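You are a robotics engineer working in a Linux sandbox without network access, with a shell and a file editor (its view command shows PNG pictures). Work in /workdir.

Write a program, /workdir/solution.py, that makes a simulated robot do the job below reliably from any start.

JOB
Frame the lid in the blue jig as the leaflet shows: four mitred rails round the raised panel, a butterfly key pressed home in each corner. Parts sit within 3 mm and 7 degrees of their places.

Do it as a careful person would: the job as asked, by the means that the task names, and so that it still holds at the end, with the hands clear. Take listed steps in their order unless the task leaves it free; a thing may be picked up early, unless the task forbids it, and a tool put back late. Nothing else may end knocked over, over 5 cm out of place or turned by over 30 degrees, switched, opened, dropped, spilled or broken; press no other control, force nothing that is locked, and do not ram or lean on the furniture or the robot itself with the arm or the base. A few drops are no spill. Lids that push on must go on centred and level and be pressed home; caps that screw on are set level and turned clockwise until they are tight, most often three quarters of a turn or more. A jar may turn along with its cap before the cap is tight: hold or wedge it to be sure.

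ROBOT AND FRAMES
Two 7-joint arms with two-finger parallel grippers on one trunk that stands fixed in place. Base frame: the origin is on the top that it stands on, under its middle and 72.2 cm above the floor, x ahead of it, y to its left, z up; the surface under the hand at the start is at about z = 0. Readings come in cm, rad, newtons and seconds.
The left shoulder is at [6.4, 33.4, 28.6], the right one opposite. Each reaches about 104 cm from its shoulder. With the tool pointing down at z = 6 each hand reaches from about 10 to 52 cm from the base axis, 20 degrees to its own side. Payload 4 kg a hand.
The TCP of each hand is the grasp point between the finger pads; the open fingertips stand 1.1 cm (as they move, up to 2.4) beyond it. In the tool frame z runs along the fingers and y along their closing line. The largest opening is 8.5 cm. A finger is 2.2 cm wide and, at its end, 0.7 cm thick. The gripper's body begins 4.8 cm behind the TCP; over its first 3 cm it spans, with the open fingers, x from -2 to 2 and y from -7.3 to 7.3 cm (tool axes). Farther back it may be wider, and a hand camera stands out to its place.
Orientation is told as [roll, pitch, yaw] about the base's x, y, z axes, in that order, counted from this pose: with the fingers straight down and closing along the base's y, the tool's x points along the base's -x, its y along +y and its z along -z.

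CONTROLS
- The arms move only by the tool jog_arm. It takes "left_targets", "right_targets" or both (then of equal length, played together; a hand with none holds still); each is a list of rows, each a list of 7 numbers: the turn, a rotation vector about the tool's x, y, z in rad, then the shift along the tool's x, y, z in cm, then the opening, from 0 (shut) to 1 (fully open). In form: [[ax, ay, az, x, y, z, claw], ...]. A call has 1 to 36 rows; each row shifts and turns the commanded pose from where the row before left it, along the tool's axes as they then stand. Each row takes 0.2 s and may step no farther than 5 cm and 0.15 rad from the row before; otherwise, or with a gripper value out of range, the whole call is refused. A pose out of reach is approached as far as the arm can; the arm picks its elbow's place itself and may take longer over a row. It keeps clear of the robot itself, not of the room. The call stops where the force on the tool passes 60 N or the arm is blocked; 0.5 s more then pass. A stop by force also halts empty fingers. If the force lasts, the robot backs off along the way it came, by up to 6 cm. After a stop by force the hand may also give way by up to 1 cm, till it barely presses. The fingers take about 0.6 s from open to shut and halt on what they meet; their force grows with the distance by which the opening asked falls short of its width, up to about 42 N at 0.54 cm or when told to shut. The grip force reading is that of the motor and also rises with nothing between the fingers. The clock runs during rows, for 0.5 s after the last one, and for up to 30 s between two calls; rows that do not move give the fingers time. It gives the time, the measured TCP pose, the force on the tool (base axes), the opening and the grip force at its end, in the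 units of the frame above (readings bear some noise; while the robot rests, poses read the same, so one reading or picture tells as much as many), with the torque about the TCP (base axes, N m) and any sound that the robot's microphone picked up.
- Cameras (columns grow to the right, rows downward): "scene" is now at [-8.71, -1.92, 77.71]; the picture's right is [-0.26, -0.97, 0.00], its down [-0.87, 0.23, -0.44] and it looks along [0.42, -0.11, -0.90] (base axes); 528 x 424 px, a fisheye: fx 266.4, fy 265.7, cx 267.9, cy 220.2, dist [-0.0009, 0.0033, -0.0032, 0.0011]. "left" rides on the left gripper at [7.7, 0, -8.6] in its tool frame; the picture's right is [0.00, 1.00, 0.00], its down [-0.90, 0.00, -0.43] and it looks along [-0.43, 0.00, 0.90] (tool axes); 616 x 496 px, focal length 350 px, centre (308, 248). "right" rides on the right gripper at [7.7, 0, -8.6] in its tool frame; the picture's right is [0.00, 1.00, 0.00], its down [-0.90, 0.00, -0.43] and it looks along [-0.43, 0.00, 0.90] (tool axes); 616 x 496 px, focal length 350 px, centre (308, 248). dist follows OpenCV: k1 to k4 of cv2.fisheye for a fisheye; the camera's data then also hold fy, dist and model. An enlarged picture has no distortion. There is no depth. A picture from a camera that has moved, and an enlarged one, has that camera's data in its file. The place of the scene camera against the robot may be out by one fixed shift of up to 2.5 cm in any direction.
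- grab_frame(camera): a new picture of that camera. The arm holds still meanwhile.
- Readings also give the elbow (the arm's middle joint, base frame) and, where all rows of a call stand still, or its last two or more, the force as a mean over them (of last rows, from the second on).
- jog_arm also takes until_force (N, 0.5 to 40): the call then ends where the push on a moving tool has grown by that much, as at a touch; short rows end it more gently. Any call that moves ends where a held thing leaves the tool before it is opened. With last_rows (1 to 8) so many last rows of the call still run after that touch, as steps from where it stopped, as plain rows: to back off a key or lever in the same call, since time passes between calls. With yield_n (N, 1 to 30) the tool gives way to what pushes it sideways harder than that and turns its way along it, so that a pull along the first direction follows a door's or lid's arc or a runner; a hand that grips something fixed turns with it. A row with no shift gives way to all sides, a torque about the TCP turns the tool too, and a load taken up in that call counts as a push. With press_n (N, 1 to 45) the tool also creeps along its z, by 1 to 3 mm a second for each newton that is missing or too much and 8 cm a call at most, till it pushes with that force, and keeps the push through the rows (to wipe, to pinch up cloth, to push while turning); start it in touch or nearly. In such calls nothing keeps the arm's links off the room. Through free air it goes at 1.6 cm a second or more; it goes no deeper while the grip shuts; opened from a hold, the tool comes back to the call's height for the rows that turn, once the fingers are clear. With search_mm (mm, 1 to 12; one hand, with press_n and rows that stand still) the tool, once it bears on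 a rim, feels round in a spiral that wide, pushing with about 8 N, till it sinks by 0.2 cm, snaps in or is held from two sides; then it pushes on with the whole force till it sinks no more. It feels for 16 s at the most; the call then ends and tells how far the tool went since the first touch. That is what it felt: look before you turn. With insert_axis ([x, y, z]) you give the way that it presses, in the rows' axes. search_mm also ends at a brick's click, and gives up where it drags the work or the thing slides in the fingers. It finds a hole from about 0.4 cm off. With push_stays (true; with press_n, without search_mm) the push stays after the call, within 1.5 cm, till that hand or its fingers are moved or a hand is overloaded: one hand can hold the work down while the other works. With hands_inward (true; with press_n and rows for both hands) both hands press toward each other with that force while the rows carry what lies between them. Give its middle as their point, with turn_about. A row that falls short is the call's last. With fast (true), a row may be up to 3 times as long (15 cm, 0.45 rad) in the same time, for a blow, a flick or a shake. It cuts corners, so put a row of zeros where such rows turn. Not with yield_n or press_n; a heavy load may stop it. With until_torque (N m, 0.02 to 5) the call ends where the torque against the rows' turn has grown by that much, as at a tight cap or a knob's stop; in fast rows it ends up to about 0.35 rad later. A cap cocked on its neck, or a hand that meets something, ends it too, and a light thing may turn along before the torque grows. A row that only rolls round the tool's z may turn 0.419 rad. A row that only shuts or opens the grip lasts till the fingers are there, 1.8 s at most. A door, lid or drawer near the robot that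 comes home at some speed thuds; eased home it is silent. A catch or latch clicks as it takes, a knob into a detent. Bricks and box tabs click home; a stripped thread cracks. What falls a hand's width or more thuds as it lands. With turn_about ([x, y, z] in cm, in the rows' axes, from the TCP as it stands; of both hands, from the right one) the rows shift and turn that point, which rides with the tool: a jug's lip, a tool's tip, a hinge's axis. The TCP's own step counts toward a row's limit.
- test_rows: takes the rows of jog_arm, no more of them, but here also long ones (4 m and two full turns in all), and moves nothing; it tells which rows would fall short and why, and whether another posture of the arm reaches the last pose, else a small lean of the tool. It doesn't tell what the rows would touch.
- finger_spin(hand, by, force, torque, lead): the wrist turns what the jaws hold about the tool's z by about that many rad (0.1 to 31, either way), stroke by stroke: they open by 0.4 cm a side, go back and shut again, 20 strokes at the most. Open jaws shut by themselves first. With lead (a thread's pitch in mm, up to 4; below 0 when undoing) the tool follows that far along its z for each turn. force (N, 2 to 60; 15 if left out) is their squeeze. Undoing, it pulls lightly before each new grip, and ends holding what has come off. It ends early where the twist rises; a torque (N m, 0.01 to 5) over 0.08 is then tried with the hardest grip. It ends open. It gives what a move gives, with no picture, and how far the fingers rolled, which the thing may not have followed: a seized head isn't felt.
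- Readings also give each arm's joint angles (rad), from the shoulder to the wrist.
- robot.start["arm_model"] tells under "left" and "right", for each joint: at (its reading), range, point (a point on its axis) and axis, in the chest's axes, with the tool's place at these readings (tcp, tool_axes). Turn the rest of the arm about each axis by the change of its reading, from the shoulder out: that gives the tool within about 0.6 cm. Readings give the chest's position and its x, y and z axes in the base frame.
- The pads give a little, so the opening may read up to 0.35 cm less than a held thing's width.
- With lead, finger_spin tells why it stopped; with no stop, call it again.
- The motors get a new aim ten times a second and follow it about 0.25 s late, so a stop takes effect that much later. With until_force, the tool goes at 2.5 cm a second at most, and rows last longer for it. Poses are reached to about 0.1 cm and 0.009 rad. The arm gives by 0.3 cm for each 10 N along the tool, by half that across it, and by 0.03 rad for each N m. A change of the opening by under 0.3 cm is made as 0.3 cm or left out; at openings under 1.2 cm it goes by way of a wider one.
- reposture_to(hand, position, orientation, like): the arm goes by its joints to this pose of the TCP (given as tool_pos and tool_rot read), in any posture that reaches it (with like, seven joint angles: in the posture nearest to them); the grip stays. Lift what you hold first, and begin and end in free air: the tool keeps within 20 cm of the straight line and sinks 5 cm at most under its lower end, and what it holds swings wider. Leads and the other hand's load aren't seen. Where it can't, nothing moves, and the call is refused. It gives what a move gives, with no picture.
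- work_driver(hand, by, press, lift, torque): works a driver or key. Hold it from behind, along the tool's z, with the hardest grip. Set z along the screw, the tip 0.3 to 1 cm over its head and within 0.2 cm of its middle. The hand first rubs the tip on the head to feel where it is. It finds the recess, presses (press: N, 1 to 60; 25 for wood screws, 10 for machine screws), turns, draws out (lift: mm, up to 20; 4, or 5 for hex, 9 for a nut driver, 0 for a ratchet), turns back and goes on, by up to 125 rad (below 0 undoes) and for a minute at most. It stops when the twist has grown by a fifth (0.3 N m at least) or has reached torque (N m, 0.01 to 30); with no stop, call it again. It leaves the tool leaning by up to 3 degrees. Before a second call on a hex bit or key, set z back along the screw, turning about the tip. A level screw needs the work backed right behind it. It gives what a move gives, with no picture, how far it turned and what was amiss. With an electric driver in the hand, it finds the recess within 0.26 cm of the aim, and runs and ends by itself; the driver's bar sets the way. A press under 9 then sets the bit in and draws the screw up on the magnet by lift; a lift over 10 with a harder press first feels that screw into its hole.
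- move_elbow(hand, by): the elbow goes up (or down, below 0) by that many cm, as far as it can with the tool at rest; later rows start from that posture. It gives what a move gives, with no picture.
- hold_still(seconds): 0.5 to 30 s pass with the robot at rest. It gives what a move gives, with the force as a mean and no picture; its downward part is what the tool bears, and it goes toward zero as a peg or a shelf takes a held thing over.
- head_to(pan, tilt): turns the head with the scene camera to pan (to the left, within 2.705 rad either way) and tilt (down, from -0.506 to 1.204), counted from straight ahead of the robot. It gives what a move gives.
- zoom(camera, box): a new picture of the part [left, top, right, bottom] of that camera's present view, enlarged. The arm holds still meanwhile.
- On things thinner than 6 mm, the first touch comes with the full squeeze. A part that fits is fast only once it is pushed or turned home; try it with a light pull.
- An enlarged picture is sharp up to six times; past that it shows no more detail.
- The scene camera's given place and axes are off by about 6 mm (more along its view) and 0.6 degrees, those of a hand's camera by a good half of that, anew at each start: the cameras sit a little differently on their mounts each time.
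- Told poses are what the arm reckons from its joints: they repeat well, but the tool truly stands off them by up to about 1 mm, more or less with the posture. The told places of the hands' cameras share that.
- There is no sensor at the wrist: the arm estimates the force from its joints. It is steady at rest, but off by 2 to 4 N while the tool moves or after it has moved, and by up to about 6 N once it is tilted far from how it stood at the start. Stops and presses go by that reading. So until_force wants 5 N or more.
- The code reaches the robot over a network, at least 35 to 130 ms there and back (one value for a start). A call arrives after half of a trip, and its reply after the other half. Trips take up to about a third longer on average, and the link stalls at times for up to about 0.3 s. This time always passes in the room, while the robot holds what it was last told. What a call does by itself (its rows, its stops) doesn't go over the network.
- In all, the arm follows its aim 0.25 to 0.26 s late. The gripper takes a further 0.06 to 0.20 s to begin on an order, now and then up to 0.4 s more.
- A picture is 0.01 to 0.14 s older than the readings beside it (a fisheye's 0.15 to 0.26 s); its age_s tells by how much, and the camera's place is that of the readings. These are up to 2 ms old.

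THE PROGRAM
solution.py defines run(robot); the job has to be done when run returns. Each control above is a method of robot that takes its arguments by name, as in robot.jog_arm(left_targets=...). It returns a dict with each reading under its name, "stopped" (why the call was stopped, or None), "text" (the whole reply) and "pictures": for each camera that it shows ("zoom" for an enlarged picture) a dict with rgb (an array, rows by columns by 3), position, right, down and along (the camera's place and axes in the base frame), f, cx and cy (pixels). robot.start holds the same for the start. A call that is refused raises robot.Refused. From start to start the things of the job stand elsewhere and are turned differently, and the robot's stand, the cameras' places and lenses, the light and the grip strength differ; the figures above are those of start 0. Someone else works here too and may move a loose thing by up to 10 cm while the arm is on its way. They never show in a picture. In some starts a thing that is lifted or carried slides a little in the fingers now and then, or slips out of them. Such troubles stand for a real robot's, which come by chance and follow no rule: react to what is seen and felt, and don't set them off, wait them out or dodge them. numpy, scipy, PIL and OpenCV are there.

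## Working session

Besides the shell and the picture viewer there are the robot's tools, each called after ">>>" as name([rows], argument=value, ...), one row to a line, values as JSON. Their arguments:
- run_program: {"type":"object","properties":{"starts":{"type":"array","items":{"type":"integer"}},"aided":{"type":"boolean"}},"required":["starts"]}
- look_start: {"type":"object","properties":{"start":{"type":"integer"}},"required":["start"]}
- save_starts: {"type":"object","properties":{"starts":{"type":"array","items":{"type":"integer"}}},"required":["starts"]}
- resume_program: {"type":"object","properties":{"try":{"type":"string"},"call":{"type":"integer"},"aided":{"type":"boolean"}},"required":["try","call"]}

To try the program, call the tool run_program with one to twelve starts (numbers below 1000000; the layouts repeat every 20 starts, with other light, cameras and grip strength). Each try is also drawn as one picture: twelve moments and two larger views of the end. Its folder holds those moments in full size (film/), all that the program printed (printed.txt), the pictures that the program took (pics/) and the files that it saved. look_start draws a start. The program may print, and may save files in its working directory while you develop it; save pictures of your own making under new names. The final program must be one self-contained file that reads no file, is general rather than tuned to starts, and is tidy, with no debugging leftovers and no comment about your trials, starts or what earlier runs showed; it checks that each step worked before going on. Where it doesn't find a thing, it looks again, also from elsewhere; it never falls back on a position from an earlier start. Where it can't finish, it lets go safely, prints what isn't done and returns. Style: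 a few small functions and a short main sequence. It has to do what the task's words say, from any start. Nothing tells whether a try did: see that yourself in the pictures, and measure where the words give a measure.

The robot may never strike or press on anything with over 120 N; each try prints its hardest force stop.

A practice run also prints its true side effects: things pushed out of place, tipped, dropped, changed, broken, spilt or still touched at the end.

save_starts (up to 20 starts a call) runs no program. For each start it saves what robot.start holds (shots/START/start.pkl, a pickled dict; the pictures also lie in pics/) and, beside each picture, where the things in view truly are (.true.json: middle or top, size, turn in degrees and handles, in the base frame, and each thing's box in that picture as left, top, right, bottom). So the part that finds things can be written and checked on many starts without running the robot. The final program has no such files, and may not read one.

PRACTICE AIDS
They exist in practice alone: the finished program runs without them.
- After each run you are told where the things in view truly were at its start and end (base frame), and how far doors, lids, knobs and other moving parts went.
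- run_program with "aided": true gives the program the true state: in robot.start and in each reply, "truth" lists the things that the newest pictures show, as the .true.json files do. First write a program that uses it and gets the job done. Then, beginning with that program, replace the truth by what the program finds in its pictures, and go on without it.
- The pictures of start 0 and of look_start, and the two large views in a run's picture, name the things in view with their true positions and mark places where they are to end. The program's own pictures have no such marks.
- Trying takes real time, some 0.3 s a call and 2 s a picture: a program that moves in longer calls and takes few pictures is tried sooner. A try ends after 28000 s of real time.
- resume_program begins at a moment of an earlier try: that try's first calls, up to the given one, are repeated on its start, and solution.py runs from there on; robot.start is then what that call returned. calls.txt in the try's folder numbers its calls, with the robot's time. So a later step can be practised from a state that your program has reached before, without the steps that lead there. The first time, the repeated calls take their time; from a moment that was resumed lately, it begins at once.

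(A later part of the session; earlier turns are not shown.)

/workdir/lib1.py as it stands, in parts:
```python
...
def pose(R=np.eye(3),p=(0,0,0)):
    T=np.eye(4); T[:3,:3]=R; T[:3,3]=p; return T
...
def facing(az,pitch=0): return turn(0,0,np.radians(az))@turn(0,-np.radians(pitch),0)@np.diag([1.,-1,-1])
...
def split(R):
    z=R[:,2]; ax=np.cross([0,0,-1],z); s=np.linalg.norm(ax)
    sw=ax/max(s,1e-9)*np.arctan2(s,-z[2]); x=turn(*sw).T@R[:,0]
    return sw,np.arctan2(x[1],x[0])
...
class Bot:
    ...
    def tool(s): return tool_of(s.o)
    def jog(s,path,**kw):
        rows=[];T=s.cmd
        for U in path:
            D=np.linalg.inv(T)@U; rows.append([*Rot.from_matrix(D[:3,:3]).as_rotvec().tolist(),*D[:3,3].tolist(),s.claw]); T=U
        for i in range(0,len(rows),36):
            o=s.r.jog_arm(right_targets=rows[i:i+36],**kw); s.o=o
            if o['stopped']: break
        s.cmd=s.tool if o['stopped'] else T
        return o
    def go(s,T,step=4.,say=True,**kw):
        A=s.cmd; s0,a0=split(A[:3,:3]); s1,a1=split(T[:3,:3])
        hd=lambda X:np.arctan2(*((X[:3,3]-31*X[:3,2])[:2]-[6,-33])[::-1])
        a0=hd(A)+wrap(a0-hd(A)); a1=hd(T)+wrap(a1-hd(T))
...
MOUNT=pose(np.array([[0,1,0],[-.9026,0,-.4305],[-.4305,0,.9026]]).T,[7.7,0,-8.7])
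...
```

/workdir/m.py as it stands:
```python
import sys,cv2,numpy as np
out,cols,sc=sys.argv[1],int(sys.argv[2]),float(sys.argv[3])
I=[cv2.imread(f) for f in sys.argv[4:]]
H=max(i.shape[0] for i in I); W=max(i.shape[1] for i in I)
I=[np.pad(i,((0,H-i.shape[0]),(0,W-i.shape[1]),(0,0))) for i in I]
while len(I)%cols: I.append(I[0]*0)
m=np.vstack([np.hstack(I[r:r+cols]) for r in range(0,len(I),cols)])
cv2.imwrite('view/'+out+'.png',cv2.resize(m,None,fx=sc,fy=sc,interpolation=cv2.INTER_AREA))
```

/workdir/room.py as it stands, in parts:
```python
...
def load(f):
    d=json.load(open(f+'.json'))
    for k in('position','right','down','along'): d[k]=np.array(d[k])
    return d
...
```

>>> run_program(starts=[0], aided=true)

```text
start 0: the program ran to its end; ended at 86 s after 67 calls; force stops 0; side effects: none; picture: runs/006_start0/film.png
truly, at the start (base frame, cm): blue framing jig middle [37.4, -26.5, 2.7], turned -148.0 degrees; long mitred rail middle [27.2, -12.5, 2.1], turned -131.0 degrees; short mitred rail middle [8.3, -7.4, 2.1], turned 45.0 degrees; long mitred rail middle [17.7, -8.2, 2.1], turned 45.0 degrees; short mitred rail middle [27.2, 10.3, 1.8], turned -26.0 degrees; raised pine panel middle [50.9, -44.6, 2.6], turned 45.0 degrees; maple butterfly key middle [54.2, -49.0, 2.4], turned -2.0 degrees; maple butterfly key middle [44.4, -55.9, 1.2], turned -117.0 degrees; maple butterfly key middle [65.5, -58.5, 0.7], turned 11.0 degrees; maple butterfly key middle [69.0, -52.5, 2.4], turned 177.0 degrees; framed lid leaflet middle [58.7, -6.4, 13.3], turned -45.0 degrees; lid parts board middle [39.2, -25.8, 0.6], turned -45.0 degrees
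truly, at the end (base frame, cm): blue framing jig middle [37.4, -26.5, 2.7], turned -148.0 degrees; long mitred rail middle [27.2, -12.5, 2.1], turned -131.0 degrees; short mitred rail middle [8.3, -7.4, 2.1], turned 45.0 degrees; long mitred rail middle [17.7, -8.2, 2.1], turned 45.0 degrees; short mitred rail middle [27.2, 10.3, 1.8], turned -26.0 degrees; raised pine panel middle [50.9, -44.6, 2.6], turned 45.0 degrees; maple butterfly key middle [44.4, -55.9, 1.2], turned -117.0 degrees; lid parts board middle [39.2, -25.8, 0.6], turned -45.0 degrees; framed lid leaflet middle [58.7, -6.4, 13.3], turned -45.0 degrees
26.4   8.6] err [-0.1  -0.03 -0.03] [ 0.     0.004 -0.   ]  [0.5, -0.4, -0.9] [-0.18, 0.47, -0.5, 2.21, 0.42, 0.55, -0.64] 72.8
grip 0.42 3.55 0.1 73.7
at [ 37.4 -26.4   2.6] err [-0.09 -0.04  2.92] [-0.     0.004  0.   ] stopped in row 10 (right hand): the force on the tool changed by as much as was asked; the commanded pose now lies on the row's line, as far along as the tool got [-0.6, -0.3, 2.8] [-0.1, 0.54, -0.41, 2.24, 0.49, 0.44, -0.7] 76.2
5.52 3.55
at [ 37.4 -26.4   8.6] err [ 0.04 -0.   -0.06] [-0.003 -0.005  0.002]  [0.5, 0.3, -0.7] [-0.16, 0.47, -0.48, 2.22, 0.42, 0.54, -0.64] 77.0
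grip 0.28 2.35 0.1 78.0
at [ 37.4 -26.4   2.6] err [0.05 0.09 3.  ] [-0.002 -0.002  0.002] stopped in row 9 (right hand): the force on the tool changed by as much as was asked; the commanded pose now lies on the row's line, as far along as the tool got [-0.1, -0.3, 2.3] [-0.09, 0.54, -0.4, 2.24, 0.49, 0.44, -0.7] 80.5
5.6 2.35
at [ 37.4 -26.4   8.6] err [-0.09 -0.12  0.08] [-0.002  0.    -0.   ]  [-0.5, 1.1, -1.2] [-0.17, 0.46, -0.48, 2.22, 0.41, 0.55, -0.62] 81.2
grip 0 0.0 33.0 82.3
at [ 37.4 -26.4   2.6] err [-0.07 -0.01  3.  ] [-0.002  0.002 -0.   ] stopped in row 9 (right hand): the force on the tool changed by as much as was asked; the commanded pose now lies on the row's line, as far along as the tool got [-0.5, 0.3, 2.8] [-0.09, 0.54, -0.39, 2.24, 0.48, 0.44, -0.69] 84.9
5.6 0.0
clock: 84.9
left_tool_pos: [-20.79, 23.62, 17.11]
left_tool_rot: [0.002, 0.011, -2.557]
left_force: [1.1, -2.4, 1.1]
left_ft_torque: [0.34, 0.22, 0.09]
left_gripper_width: 8.53
left_grasp_force: 0.0
left_joint angles: [2.709, 0.155, -0.101, 2.197, 0.019, 0.801, 2.876]
left_elbow: [0.41, 29.8, 70.2]
right_tool_pos: [37.29, -26.45, 5.6]
right_tool_rot: [0.002, -0.002, -3.142]
right_force: [-0.5, 0.3, 2.8]
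right_ft_torque: [-0.19, 0.01, 0.23]
right_gripper_width: 0.0
right_grasp_force: 31.8
right_joint angles: [-0.094, 0.538, -0.394, 2.243, 0.48, 0.442, -0.689]
right_elbow: [27.21, -35.62, 64.89]
right joints allow a turn about the tool's z of: [4.189, -4.538]
chest position: [0.01, -0.01, 28.57]
chest axes: [[1.0, 0.0, 0.0], [0.0, 1.0, 0.0], [0.0, 0.0, 1.0]]
head pan, tilt: [-0.258, 1.119]
stopped in row 9 (right hand): the force on the tool changed by as much as was asked; the commanded pose now lies on the row's line, as far along as the tool got
at [ 37.4 -26.4   8.6] err [ 0.06 -0.09 -0.03] [-0.002  0.    -0.   ]  [-0.6, 0.2, -1.1] [-0.16, 0.47, -0.47, 2.21, 0.41, 0.55, -0.62] 85.6
```

```bash
cd /workdir; head -48 runs/006_start0/printed.txt | cut -c1-190 | sed 's/stopped in row.*got/STOP/'; ls runs/006_start0; python3 m.py a 4 .6 $(ls runs/006_start0/pics/*.png | tail -21 | head -20)
```

```text
at [ 56. -48.  28.] err [0.04 0.04 0.01] [ 0.002  0.002 -0.003]  [-0.9, -1.3, -0.2] [-0.13, 0.3, 0.02, 1.68, 0.34, 0.83, -0.83] 17.7
at [ 40. -27.  28.] err [0.04 0.06 0.05] [-0.002 -0.002 -0.005]  [0.6, -1.1, -0.1] [0.23, 0.05, -0.17, 1.94, 0.29, 1.07, -1.32] 19.8
at [19. -8. 28.] err [0.   0.1  0.04] [-0.    -0.003 -0.003]  [0.7, -0.6, 0.4] [0.67, 0.06, -0.61, 1.92, 0.2, 1.26, -2.14] 22.2
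at [ 39.9 -19.6  23.3] err [ 0.106 -0.064  0.01 ] [ 0.001  0.004 -0.002]  [-0.5, -0.1, 0.2] [0.44, 0.47, -0.22, 1.6, 0.33, 1.47, -2.67] 25.0
at [ 38.7 -27.   22.6] err [ 0.064 -0.008 -0.023] [-0.001  0.003  0.001]  [-0.6, 1.5, 0.4] [-0.24, 0.19, -0.48, 1.96, 0.1, 1.02, -0.64] 28.2
at [ 34.9 -33.4  23.3] err [0.064 0.024 0.02 ] [ 0.003 -0.004 -0.001]  [0.1, -0.1, 1.4] [-1.4, 0.16, -1.01, 2.14, -0.38, 0.97, 1.84] 31.4
at [ 38.6 -27.9  24.5] err [ 0.075 -0.004  0.052] [-0.002  0.003 -0.001]  [-0.2, -0.7, 0.1] [-0.8, 0.4, -1.11, 1.83, 0.21, 1.21, 1.89] 33.9
at [ 30.4 -41.3  13.9] err [-0.013  0.067  0.014] [ 0.001  0.002 -0.002]  [1.3, 0.4, 0.6] [-1.23, 0.35, -0.88, 2.26, 0.15, 0.73, 1.82] 35.7
at [ 20.6 -27.8  13.9] err [ 4.886 -6.589  0.064] [-0.02   0.05   0.771]  [0.8, -0.4, 0.4] [-1.28, 0.03, -1.03, 2.53, -0.15, 0.54, 1.15] 38.0
at [ 44.4 -11.7  13.9] err [-13.077   5.373  -1.156] [-0.019  0.047  0.766]  [-0.7, -0.8, -0.1] [0.74, 0.46, -0.28, 1.96, 0.38, 0.86, -2.06] 42.2
at [ 47.8 -26.9  13.9] err [-3.302 11.989 -1.336] [-0.019  0.048  0.765]  [-0.5, 0.7, -0.2] [-0.29, 0.7, -0.98, 1.89, 0.63, 0.83, 0.31] 46.5
at [ 37.4 -26.5   8.7] err [-1.03  4.47 -0.75] [-0.014  0.049  0.764]  [0.2, 0.1, 0.0] [-0.17, 0.58, -0.72, 2.16, 0.63, 0.68, -0.24] 48.1
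at [ 37.4 -26.5   8.7] err [-0.98  4.53 -0.75] [-0.014  0.049  0.765]  [0.1, 0.2, -0.2] [-0.17, 0.58, -0.72, 2.16, 0.63, 0.68, -0.24] 49.7
at [ 37.4 -26.5   8.7] err [-0.98  4.53 -0.75] [-0.014  0.049  0.765]  [0.0, 0.3, -0.2] [-0.17, 0.58, -0.72, 2.16, 0.63, 0.68, -0.24] 51.2
at [ 37.4 -26.5   8.7] err [-0.98  4.53 -0.75] [-0.014  0.049  0.765]  [0.0, 0.4, -0.3] [-0.17, 0.58, -0.72, 2.16, 0.63, 0.68, -0.24] 52.8
at [ 37.4 -26.5   8.7] err [-1.01  4.53 -0.75] [-0.014  0.049  0.765]  [0.0, 0.2, -0.2] [-0.17, 0.58, -0.72, 2.16, 0.63, 0.68, -0.24] 53.5
at [ 37.5 -26.5   8.7] err [-1.04  4.53 -0.75] [-0.014  0.049  0.765]  [0.0, 0.2, -0.2] [-0.17, 0.58, -0.72, 2.16, 0.63, 0.68, -0.24] 54.3
at [ 37.5 -26.5   8.7] err [-1.04  4.5  -0.75] [-0.014  0.049  0.765]  [0.0, 0.2, -0.3] [-0.17, 0.58, -0.72, 2.16, 0.63, 0.68, -0.24] 55.0
at [ 37.5 -26.4   8.7] err [-1.05  4.56 -0.86] [-0.016  0.052  0.767]  [-0.6, -0.5, 0.5] [-0.16, 0.58, -0.72, 2.16, 0.64, 0.68, -0.24] 55.8
at [ 37.4 -26.4   8.7] err [-1.05  4.43 -0.82] [-0.015  0.05   0.767]  [0.3, -0.1, -0.3] [-0.17, 0.58, -0.72, 2.16, 0.63, 0.68, -0.24] 56.6
at [ 37.4 -26.4   8.6] err [-1.01  4.48 -0.78] [-0.015  0.05   0.767]  [-0.1, -0.6, -0.2] [-0.17, 0.58, -0.72, 2.16, 0.63, 0.68, -0.24] 57.3
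at [ 37.4 -26.4   8.6] err [-1.03  4.48 -0.84] [-0.015  0.05   0.767]  [-0.2, -0.2, 0.2] [-0.16, 0.58, -0.72, 2.16, 0.64, 0.68, -0.24] 58.1
grip 1 8.53 0.0 58.8
at [ 37.4 -26.4   2.6] err [-1.14  4.36  1.75] [-0.017  0.05   0.765] stopped in row 10 (right hand): the force on the tool changed by as much as was asked; the commanded pose now lies on th
4.35 8.53
at [ 37.4 -26.4   8.6] err [ 0.   -0.07 -0.01] [-0.002 -0.002 -0.004]  [-1.1, 0.3, -0.1] [-0.18, 0.47, -0.51, 2.22, 0.44, 0.55, -0.66] 63.3
grip 0.7 6.0 0.1 64.4
at [ 37.4 -26.4   2.6] err [0.02 0.03 2.63] [ 0.    -0.002  0.   ] stopped in row 11 (right hand): the force on the tool changed by as much as was asked; the commanded pose now lies on the r
5.23 5.25
at [ 37.4 -26.4   8.6] err [-0.05 -0.03 -0.17] [-0.002 -0.004  0.   ]  [-0.8, 0.0, -0.4] [-0.17, 0.47, -0.49, 2.22, 0.44, 0.54, -0.65] 68.5
grip 0.55 4.67 0.1 69.5
at [ 37.4 -26.4   2.6] err [ 0.05 -0.03  2.76] [ 0.    -0.002  0.001] stopped in row 10 (right hand): the force on the tool changed by as much as was asked; the commanded pose now lies on th
5.36 4.67
at [ 37.4 -26.4   8.6] err [-0.1  -0.03 -0.03] [ 0.     0.004 -0.   ]  [0.5, -0.4, -0.9] [-0.18, 0.47, -0.5, 2.21, 0.42, 0.55, -0.64] 72.8
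grip 0.42 3.55 0.1 73.7
at [ 37.4 -26.4   2.6] err [-0.09 -0.04  2.92] [-0.     0.004  0.   ] stopped in row 10 (right hand): the force on the tool changed by as much as was asked; the commanded pose now lies on th
5.52 3.55
at [ 37.4 -26.4   8.6] err [ 0.04 -0.   -0.06] [-0.003 -0.005  0.002]  [0.5, 0.3, -0.7] [-0.16, 0.47, -0.48, 2.22, 0.42, 0.54, -0.64] 77.0
grip 0.28 2.35 0.1 78.0
at [ 37.4 -26.4   2.6] err [0.05 0.09 3.  ] [-0.002 -0.002  0.002] stopped in row 9 (right hand): the force on the tool changed by as much as was asked; the commanded pose now lies on the ro
5.6 2.35
at [ 37.4 -26.4   8.6] err [-0.09 -0.12  0.08] [-0.002  0.    -0.   ]  [-0.5, 1.1, -1.2] [-0.17, 0.46, -0.48, 2.22, 0.41, 0.55, -0.62] 81.2
grip 0 0.0 33.0 82.3
at [ 37.4 -26.4   2.6] err [-0.07 -0.01  3.  ] [-0.002  0.002 -0.   ] stopped in row 9 (right hand): the force on the tool changed by as much as was asked; the commanded pose now lies on the
5.6 0.0
clock: 84.9
left_tool_pos: [-20.79, 23.62, 17.11]
left_tool_rot: [0.002, 0.011, -2.557]
calls.txt
data.pkl
film
film.png
pics
printed.txt
solution.py
```

View /workdir/view/a.png

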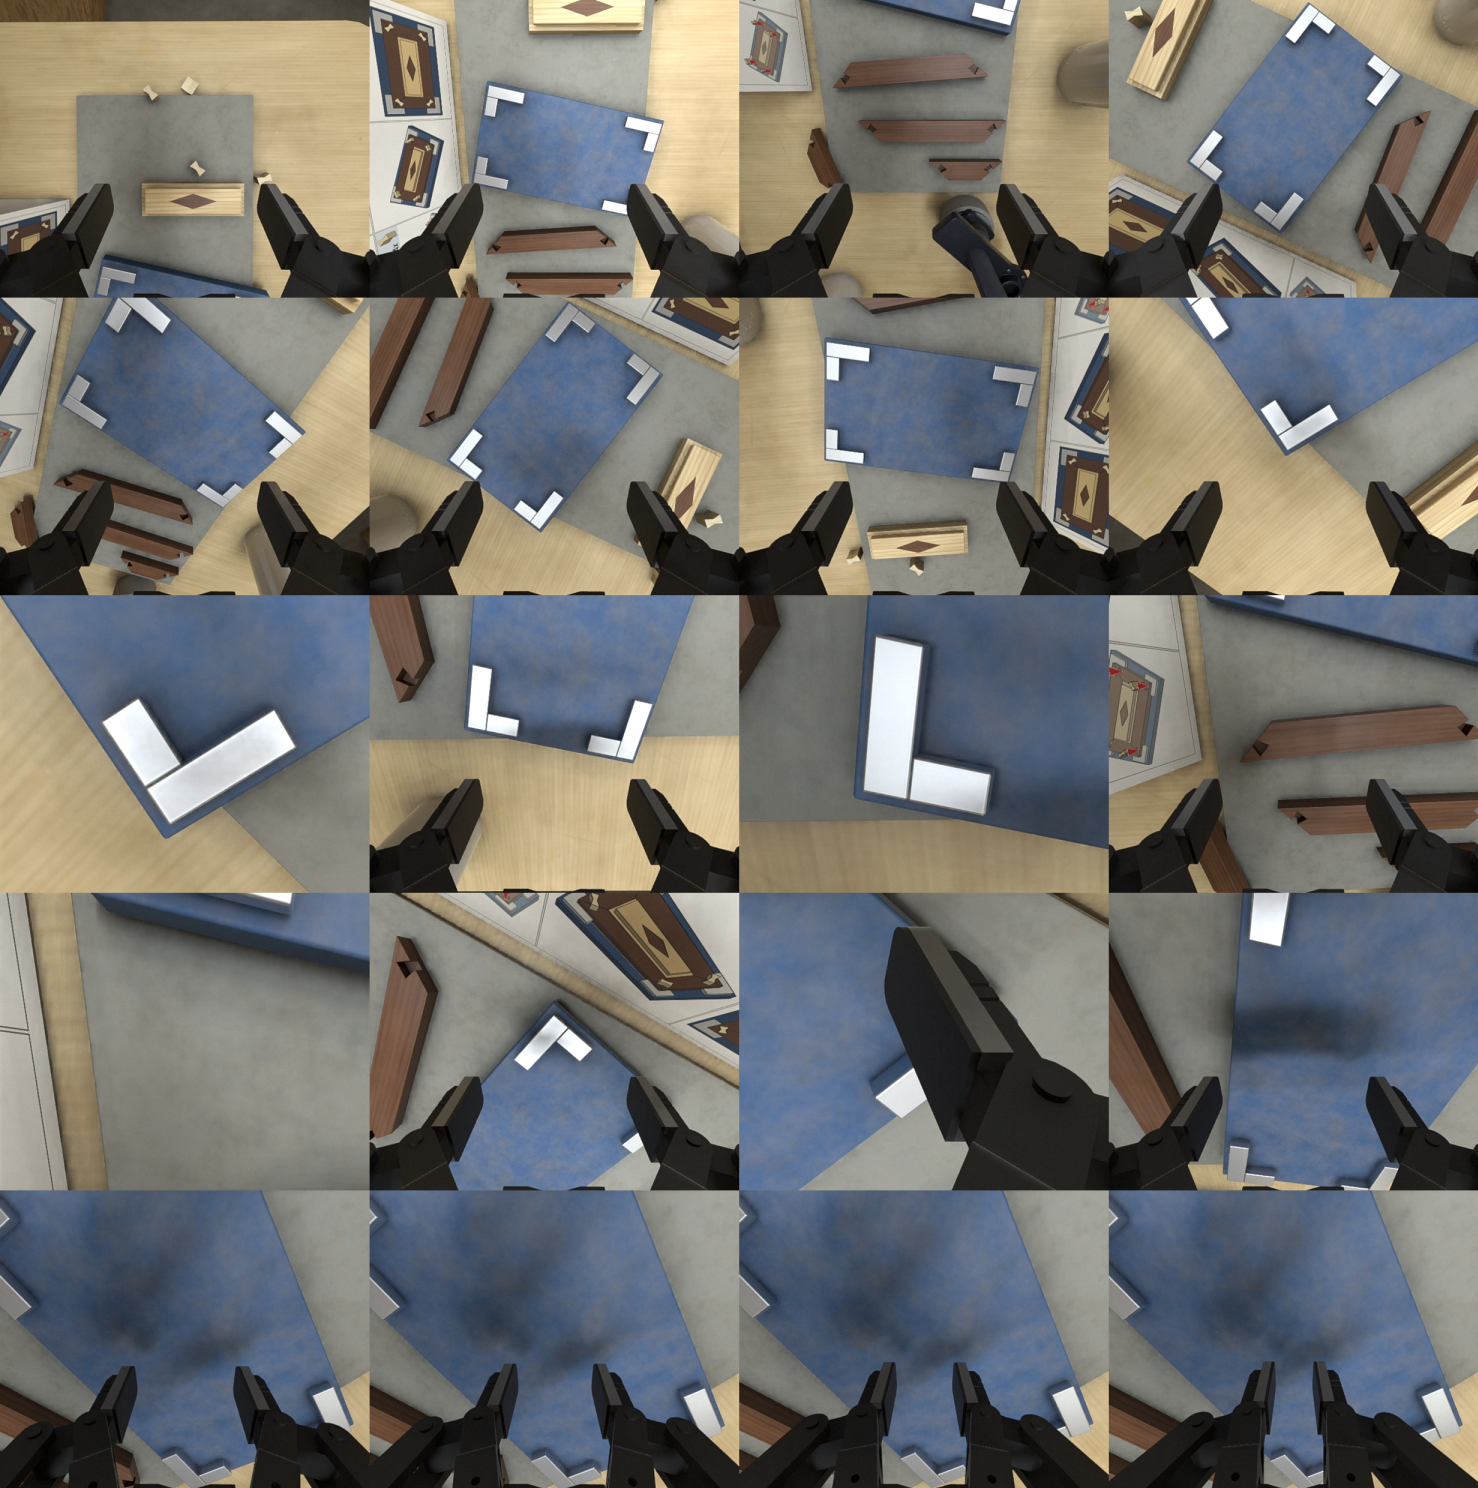

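```bash
cd /workdir; mkdir -p data; cp runs/006_start0/data.pkl data/cal0.pkl; python3 - <<'E'
s=open('lib1.py').read()
s=s.replace("            if o['stopped']: break\n        s.cmd=s.tool if o['stopped'] else T\n","            if o['stopped']: break\n        D=np.linalg.inv(T)@s.tool\n        short=np.linalg.norm(D[:3,3])>.6 or Rot.from_matrix(D[:3,:3]).magnitude()>.04\n        if short and not o['stopped']: print('SHORT',o['text'].split('head pan')[1][20:])\n        s.cmd=s.tool if o['stopped'] or short else T\n")
open('lib1.py','w').write(s)
E
cat lib1.py > solution.py; cat >> solution.py <<'E'
def run(robot):
    b=Bot(robot); rng=np.random.default_rng(0)
    def rep(tag,T):
        print(tag,(b.cmd[:3,3]-T[:3,3]).round(2),'err',(b.tool[:3,3]-T[:3,3]).round(2),Rot.from_matrix(b.tool[:3,:3]@T[:3,:3].T).as_rotvec(),b.o['right_force'])
    for p,az in (([45,-35,12],0),([33,-42,12],60)):
        T=pose(facing(az),p); b.go(T)
        for i in range(3):
            b.o=robot.hold_still(seconds=1); rep('hold',T)
        for i in range(14):
            b.jog([pose(T[:3,:3],T[:3,3]+[.03*(i+1),0,0])]); rep('ramp',T)
        for i in range(5):
            b.jog([pose(T[:3,:3],T[:3,3]+[0,0,2])]); b.jog([T]); rep('down',T)
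        for i in range(4):
            b.jog([pose(T[:3,:3],T[:3,3]+[0,0,2])]); b.jog([pose(T[:3,:3],T[:3,3]+[0,0,2-.25*k]) for k in range(1,9)]); rep('slow',T)
        for i in range(8):
            e=b.tool[:3,3]-T[:3,3]; U=b.cmd.copy(); U[:3,3]-=e*.8
            b.jog([U]); rep('corr',T)
E
```

```text
(no output)
```

>>> run_program(starts=[0], aided=true)

```text
start 0: the program ran to its end; ended at 89 s after 88 calls; force stops 0; side effects: none; picture: runs/007_start0/film.png
truly, at the start (base frame, cm): blue framing jig middle [37.4, -26.5, 2.7], turned -148.0 degrees; long mitred rail middle [27.2, -12.5, 2.1], turned -131.0 degrees; short mitred rail middle [8.3, -7.4, 2.1], turned 45.0 degrees; long mitred rail middle [17.7, -8.2, 2.1], turned 45.0 degrees; short mitred rail middle [27.2, 10.3, 1.8], turned -26.0 degrees; raised pine panel middle [50.9, -44.6, 2.6], turned 45.0 degrees; maple butterfly key middle [54.2, -49.0, 2.4], turned -2.0 degrees; maple butterfly key middle [44.4, -55.9, 1.2], turned -117.0 degrees; maple butterfly key middle [65.5, -58.5, 0.7], turned 11.0 degrees; maple butterfly key middle [69.0, -52.5, 2.4], turned 177.0 degrees; framed lid leaflet middle [58.7, -6.4, 13.3], turned -45.0 degrees; lid parts board middle [39.2, -25.8, 0.6], turned -45.0 degrees
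truly, at the end (base frame, cm): blue framing jig middle [37.4, -26.5, 2.7], turned -148.0 degrees; long mitred rail middle [27.2, -12.5, 2.1], turned -131.0 degrees; short mitred rail middle [8.3, -7.4, 2.1], turned 45.0 degrees; long mitred rail middle [17.7, -8.2, 2.1], turned 45.0 degrees; short mitred rail middle [27.2, 10.3, 1.8], turned -26.0 degrees; raised pine panel middle [50.9, -44.6, 2.6], turned 45.0 degrees; maple butterfly key middle [44.4, -55.9, 1.2], turned -117.0 degrees; framed lid leaflet middle [58.7, -6.4, 13.3], turned -45.0 degrees; lid parts board middle [39.2, -25.8, 0.6], turned -45.0 degrees
p [0.06 0.   0.  ] err [ 0.12 -0.04  0.06] [-0.001 -0.003  0.   ] [0.3, 1.2, -0.3]
ramp [0.09 0.   0.  ] err [ 0.11 -0.04  0.05] [-0.001 -0.002  0.   ] [0.2, 1.1, -0.3]
ramp [0.12 0.   0.  ] err [ 0.11 -0.04  0.06] [-0.001 -0.003  0.   ] [0.1, 1.2, -0.5]
ramp [0.15 0.   0.  ] err [ 0.11 -0.04  0.06] [-0.001 -0.003  0.   ] [0.3, 1.1, -0.4]
ramp [0.18 0.   0.  ] err [ 0.22 -0.08  0.04] [-0.001 -0.002  0.   ] [0.1, 1.5, -0.4]
ramp [0.21 0.   0.  ] err [ 0.22 -0.08  0.04] [-0.001 -0.002  0.   ] [0.1, 1.4, -0.6]
ramp [0.24 0.   0.  ] err [ 0.22 -0.08  0.04] [-0.001 -0.003  0.   ] [0.0, 1.4, -0.4]
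ramp [0.27 0.   0.  ] err [0.34 0.   0.03] [-0.001 -0.003  0.   ] [-0.7, 0.5, 0.3]
ramp [0.3 0.  0. ] err [0.33 0.   0.03] [-0.001 -0.002  0.   ] [-0.8, 0.4, 0.5]
ramp [0.33 0.   0.  ] err [0.33 0.   0.03] [-0.001 -0.003  0.   ] [-0.6, 0.4, 0.4]
ramp [0.36 0.   0.  ] err [ 0.44 -0.04  0.05] [-0.001 -0.003  0.   ] [-0.1, 0.7, 0.2]
ramp [0.39 0.   0.  ] err [ 0.44 -0.04  0.05] [-0.001 -0.002  0.   ] [-0.3, 0.6, 0.3]
ramp [0.42 0.   0.  ] err [ 0.44 -0.04  0.05] [-0.001 -0.003  0.   ] [-0.1, 0.8, 0.1]
down [0. 0. 0.] err [ 0.08 -0.05 -0.02] [ 0.     0.    -0.001] [-0.3, 1.0, 1.2]
down [0. 0. 0.] err [0.07 0.01 0.07] [-0.001 -0.002  0.001] [-1.0, -0.3, 0.8]
down [0. 0. 0.] err [0.06 0.01 0.05] [0.001 0.002 0.001] [0.4, 0.1, 1.2]
down [0. 0. 0.] err [ 0.06 -0.04 -0.02] [0.001 0.002 0.001] [-0.2, -0.5, 1.4]
down [0. 0. 0.] err [ 0.06 -0.01 -0.02] [0.001 0.002 0.001] [-0.2, 0.3, 0.9]
slow [0. 0. 0.] err [ 0.09 -0.04  0.01] [0.001 0.002 0.002] [-0.2, -0.5, 0.7]
slow [0. 0. 0.] err [ 0.09 -0.03  0.04] [0.001 0.002 0.002] [0.1, -0.3, 2.3]
slow [0. 0. 0.] err [ 0.11 -0.02  0.06] [0.001 0.002 0.   ] [-0.5, -0.5, 1.4]
slow [0. 0. 0.] err [ 0.13 -0.07  0.07] [ 0.001  0.002 -0.001] [0.5, -0.2, 2.1]
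corr [-0.1   0.06 -0.06] err [ 0.   -0.02 -0.05] [ 0.001  0.002 -0.001] [0.8, -0.5, 1.7]
corr [-0.1   0.07 -0.02] err [ 0.02 -0.02 -0.04] [ 0.     0.    -0.001] [0.8, -0.4, 1.6]
corr [-0.12  0.09  0.02] err [-0.09  0.    0.06] [ 0.     0.    -0.001] [1.0, -0.4, 1.2]
corr [-0.05  0.09 -0.03] err [ 0.05  0.07 -0.02] [ 0.     0.    -0.001] [0.3, 0.4, 0.9]
corr [-0.09  0.03 -0.02] err [ 0.04 -0.03  0.05] [ 0.     0.    -0.001] [0.4, 0.7, 0.8]
corr [-0.12  0.06 -0.06] err [0.   0.01 0.  ] [ 0.001  0.002 -0.001] [0.4, 0.2, 0.7]
corr [-0.12  0.05 -0.06] err [0.   0.01 0.01] [ 0.     0.    -0.001] [0.4, 0.2, 0.8]
corr [-0.12  0.04 -0.06] err [0.   0.   0.01] [ 0.     0.    -0.001] [0.3, 0.3, 0.6]
```

```bash
cd /workdir; cat $(ls -d runs/* | tail -1)/printed.txt | tr -s ' ' | head -50
```

```text
at [ 45. -35. 12.] err [-0.03 0.01 0.04] [-0.002 -0.004 0.004] [0.9, -1.0, 1.9] [-0.22, 0.46, -0.22, 1.97, 0.15, 0.73, -0.09] 5.7
hold [0. 0. 0.] err [-0.02 -0.01 0.07] [-0.002 -0.004 0.001] [1.0, -1.0, 1.8]
hold [0. 0. 0.] err [-0.02 -0.01 0.06] [-0.002 -0.004 0.001] [0.8, -0.9, 1.9]
hold [0. 0. 0.] err [-0.02 -0.01 0.06] [-0.002 -0.004 0.001] [0.8, -0.9, 1.8]
ramp [0.03 0. 0. ] err [-0.02 -0.01 0.06] [-0.002 -0.004 0.001] [0.8, -1.1, 2.0]
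ramp [0.06 0. 0. ] err [ 0.08 -0.01 0.07] [-0.002 -0.004 0.001] [0.0, 0.0, 1.1]
ramp [0.09 0. 0. ] err [0.07 0. 0.07] [-0.002 -0.004 0.001] [-0.1, 0.0, 1.2]
ramp [0.12 0. 0. ] err [ 0.07 -0.01 0.07] [-0.002 -0.004 0.001] [-0.2, -0.1, 1.0]
ramp [0.15 0. 0. ] err [0.15 0.01 0.07] [-0.002 -0.004 0.001] [-0.2, -0.4, 0.9]
ramp [0.18 0. 0. ] err [0.16 0. 0.1 ] [-0.002 -0.004 0.001] [-0.2, -0.3, 0.9]
ramp [0.21 0. 0. ] err [0.15 0. 0.09] [-0.002 -0.004 0.001] [-0.3, -0.4, 0.8]
ramp [0.24 0. 0. ] err [0.26 0. 0.07] [-0.002 -0.004 0.001] [-0.5, -0.2, 1.1]
ramp [0.27 0. 0. ] err [0.25 0. 0.08] [-0.002 -0.004 0.001] [-0.4, -0.2, 1.0]
ramp [0.3 0. 0. ] err [0.25 0. 0.08] [-0.002 -0.004 0.001] [-0.3, -0.2, 1.1]
ramp [0.33 0. 0. ] err [0.38 0.06 0.08] [-0.002 -0.004 0.001] [-0.4, -0.8, 0.3]
ramp [0.36 0. 0. ] err [0.37 0.05 0.08] [-0.002 -0.004 0.001] [-0.4, -0.8, 0.3]
ramp [0.39 0. 0. ] err [0.37 0.06 0.09] [-0.002 -0.004 0.001] [-0.3, -0.8, 0.2]
ramp [0.42 0. 0. ] err [0.45 0. 0.09] [-0.002 -0.004 0.001] [-0.6, -0.4, 0.0]
down [0. 0. 0.] err [0. 0.02 0.09] [-0. 0.004 0.002] [0.4, -0.5, 1.0]
down [0. 0. 0.] err [-0.03 0.04 0.01] [-0. 0.004 0.001] [0.0, 0.0, 2.1]
down [0. 0. 0.] err [0.05 0.02 0.09] [-0. 0.004 0. ] [0.9, -0.5, 0.4]
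down [0. 0. 0.] err [-0.01 0.04 0.02] [-0. 0.003 0. ] [0.7, 0.5, 0.6]
down [0. 0. 0.] err [-0.01 0.05 0.09] [-0. 0.003 0. ] [1.2, -1.1, 2.1]
slow [0. 0. 0.] err [0.01 0.04 0.02] [ 0. 0.004 -0. ] [0.3, -0.3, 2.2]
slow [0. 0. 0.] err [0. 0.05 0.08] [ 0. 0.004 -0. ] [0.1, -0.5, 1.3]
slow [0. 0. 0.] err [-0.04 0.04 0. ] [ 0. 0.004 -0. ] [0.4, -1.0, 1.9]
slow [0. 0. 0.] err [-0.04 0.05 0.01] [ 0. 0.004 -0. ] [1.3, -0.4, 1.8]
corr [ 0.03 -0.04 -0.01] err [ 0.05 -0.09 0.03] [ 0. 0.002 -0. ] [-0.1, 0.8, 1.4]
corr [-0.01 0.03 -0.03] err [-0.04 0.05 0.01] [ 0. 0.002 -0. ] [-0.1, 0.1, 0.7]
corr [ 0.02 -0.01 -0.04] err [0.08 0.03 0.04] [ 0. 0.002 -0. ] [-0.4, 0.5, 0.5]
corr [-0.04 -0.03 -0.07] err [-0.02 0.07 0.01] [ 0. 0.002 -0. ] [1.0, -0.2, 0.4]
corr [-0.02 -0.09 -0.08] err [-0.05 -0.08 0.03] [ 0. 0.002 -0. ] [1.0, 0.1, 0.7]
corr [ 0.02 -0.02 -0.1 ] err [ 0.06 -0.1 0.02] [ 0. 0.002 -0. ] [-0.5, -0.3, 0.0]
corr [-0.03 0.06 -0.12] err [-0.02 0.1 -0.11] [ 0. 0.004 -0. ] [0.6, -0.6, 0.3]
corr [-0.02 -0.02 -0.03] err [ 0.04 -0.05 0.02] [ 0. 0.002 -0. ] [-0.5, 0.7, -0.8]
at [ 33. -42. 12.] err [-0.02 -0.03 0.05] [-0.002 -0.003 0.003] [1.4, 1.6, 0.1] [-0.79, 0.32, -0.56, 2.28, 0.3, 0.61, 1.05] 48.5
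hold [0. 0. 0.] err [ 0.03 -0.02 0.05] [-0.001 -0.002 0. ] [1.2, 1.4, -0.2]
hold [0. 0. 0.] err [ 0.03 -0.02 0.06] [-0.001 -0.002 0. ] [1.2, 1.5, -0.2]
hold [0. 0. 0.] err [ 0.03 -0.02 0.06] [-0.001 -0.002 0. ] [1.2, 1.5, -0.3]
ramp [0.03 0. 0. ] err [ 0.03 -0.02 0.06] [-0.001 -0.002 0. ] [1.1, 1.3, -0.2]
ramp [0.06 0. 0. ] err [ 0.12 -0.04 0.06] [-0.001 -0.003 0. ] [0.3, 1.2, -0.3]
ramp [0.09 0. 0. ] err [ 0.11 -0.04 0.05] [-0.001 -0.002 0. ] [0.2, 1.1, -0.3]
ramp [0.12 0. 0. ] err [ 0.11 -0.04 0.06] [-0.001 -0.003 0. ] [0.1, 1.2, -0.5]
ramp [0.15 0. 0. ] err [ 0.11 -0.04 0.06] [-0.001 -0.003 0. ] [0.3, 1.1, -0.4]
ramp [0.18 0. 0. ] err [ 0.22 -0.08 0.04] [-0.001 -0.002 0. ] [0.1, 1.5, -0.4]
ramp [0.21 0. 0. ] err [ 0.22 -0.08 0.04] [-0.001 -0.002 0. ] [0.1, 1.4, -0.6]
ramp [0.24 0. 0. ] err [ 0.22 -0.08 0.04] [-0.001 -0.003 0. ] [0.0, 1.4, -0.4]
ramp [0.27 0. 0. ] err [0.34 0. 0.03] [-0.001 -0.003 0. ] [-0.7, 0.5, 0.3]
ramp [0.3 0. 0. ] err [0.33 0. 0.03] [-0.001 -0.002 0. ] [-0.8, 0.4, 0.5]
ramp [0.33 0. 0. ] err [0.33 0. 0.03] [-0.001 -0.003 0. ] [-0.6, 0.4, 0.4]
```

```bash
cd /workdir; python3 - <<'E'
from lib1 import *
D=pickle.load(open('data/cal0.pkl','rb'))
for p in D['pics'][:16]:
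    C=pose(np.c_[p['right'],p['down'],p['along']],p['position'])
    M=np.linalg.inv(p['tool'])@C
    print(p['tag'],M[:3,3],Rot.from_matrix(MOUNT[:3,:3].T@M[:3,:3]).as_rotvec(),p['f'],p['cx'],p['cy'])
E
```

```text
survey [ 7.805  0.081 -8.676] [0.001 0.    0.001] 349.5 308.0 248.0
survey [ 7.786  0.065 -8.684] [ 0.    -0.002  0.   ] 349.5 308.0 248.0
survey [ 7.815  0.09  -8.67 ] [-0.001 -0.     0.001] 349.5 308.0 248.0
jig [ 7.813 -0.014 -8.679] [-0.001 -0.     0.001] 349.5 308.0 248.0
jig [ 7.722  0.096 -8.755] [ 0.002 -0.002  0.001] 349.5 308.0 248.0
jig [ 7.638  0.011 -8.717] [0.001 0.001 0.002] 349.5 308.0 248.0
jig [ 7.63  -0.055 -8.715] [ 0.    -0.     0.002] 349.5 308.0 248.0
corner [ 7.641  0.009 -8.757] [-0.001  0.002  0.   ] 349.5 308.0 248.0
cornerz [ 7.641  0.009 -8.757] [-0.001  0.002  0.   ] 875.1 308.0 365.7
corner [ 7.605  0.073 -8.729] [ 0.    -0.001  0.001] 349.5 308.0 248.0
cornerz [ 7.605  0.073 -8.729] [ 0.    -0.001  0.   ] 871.6 566.1 397.6
corner [ 7.738  0.046 -8.68 ] [ 0.002 -0.     0.001] 349.5 308.0 248.0
cornerz [ 7.747  0.054 -8.688] [ 0.001 -0.001 -0.   ] 871.6 523.7 618.5
corner [ 7.62   0.012 -8.702] [-0.    -0.001  0.001] 349.5 308.0 248.0
cornerz [ 7.62   0.012 -8.702] [-0.    -0.002  0.002] 871.6 -57.4 -88.7
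finger [ 7.601  0.038 -8.729] [0.001 0.    0.   ] 349.5 308.0 248.0
```

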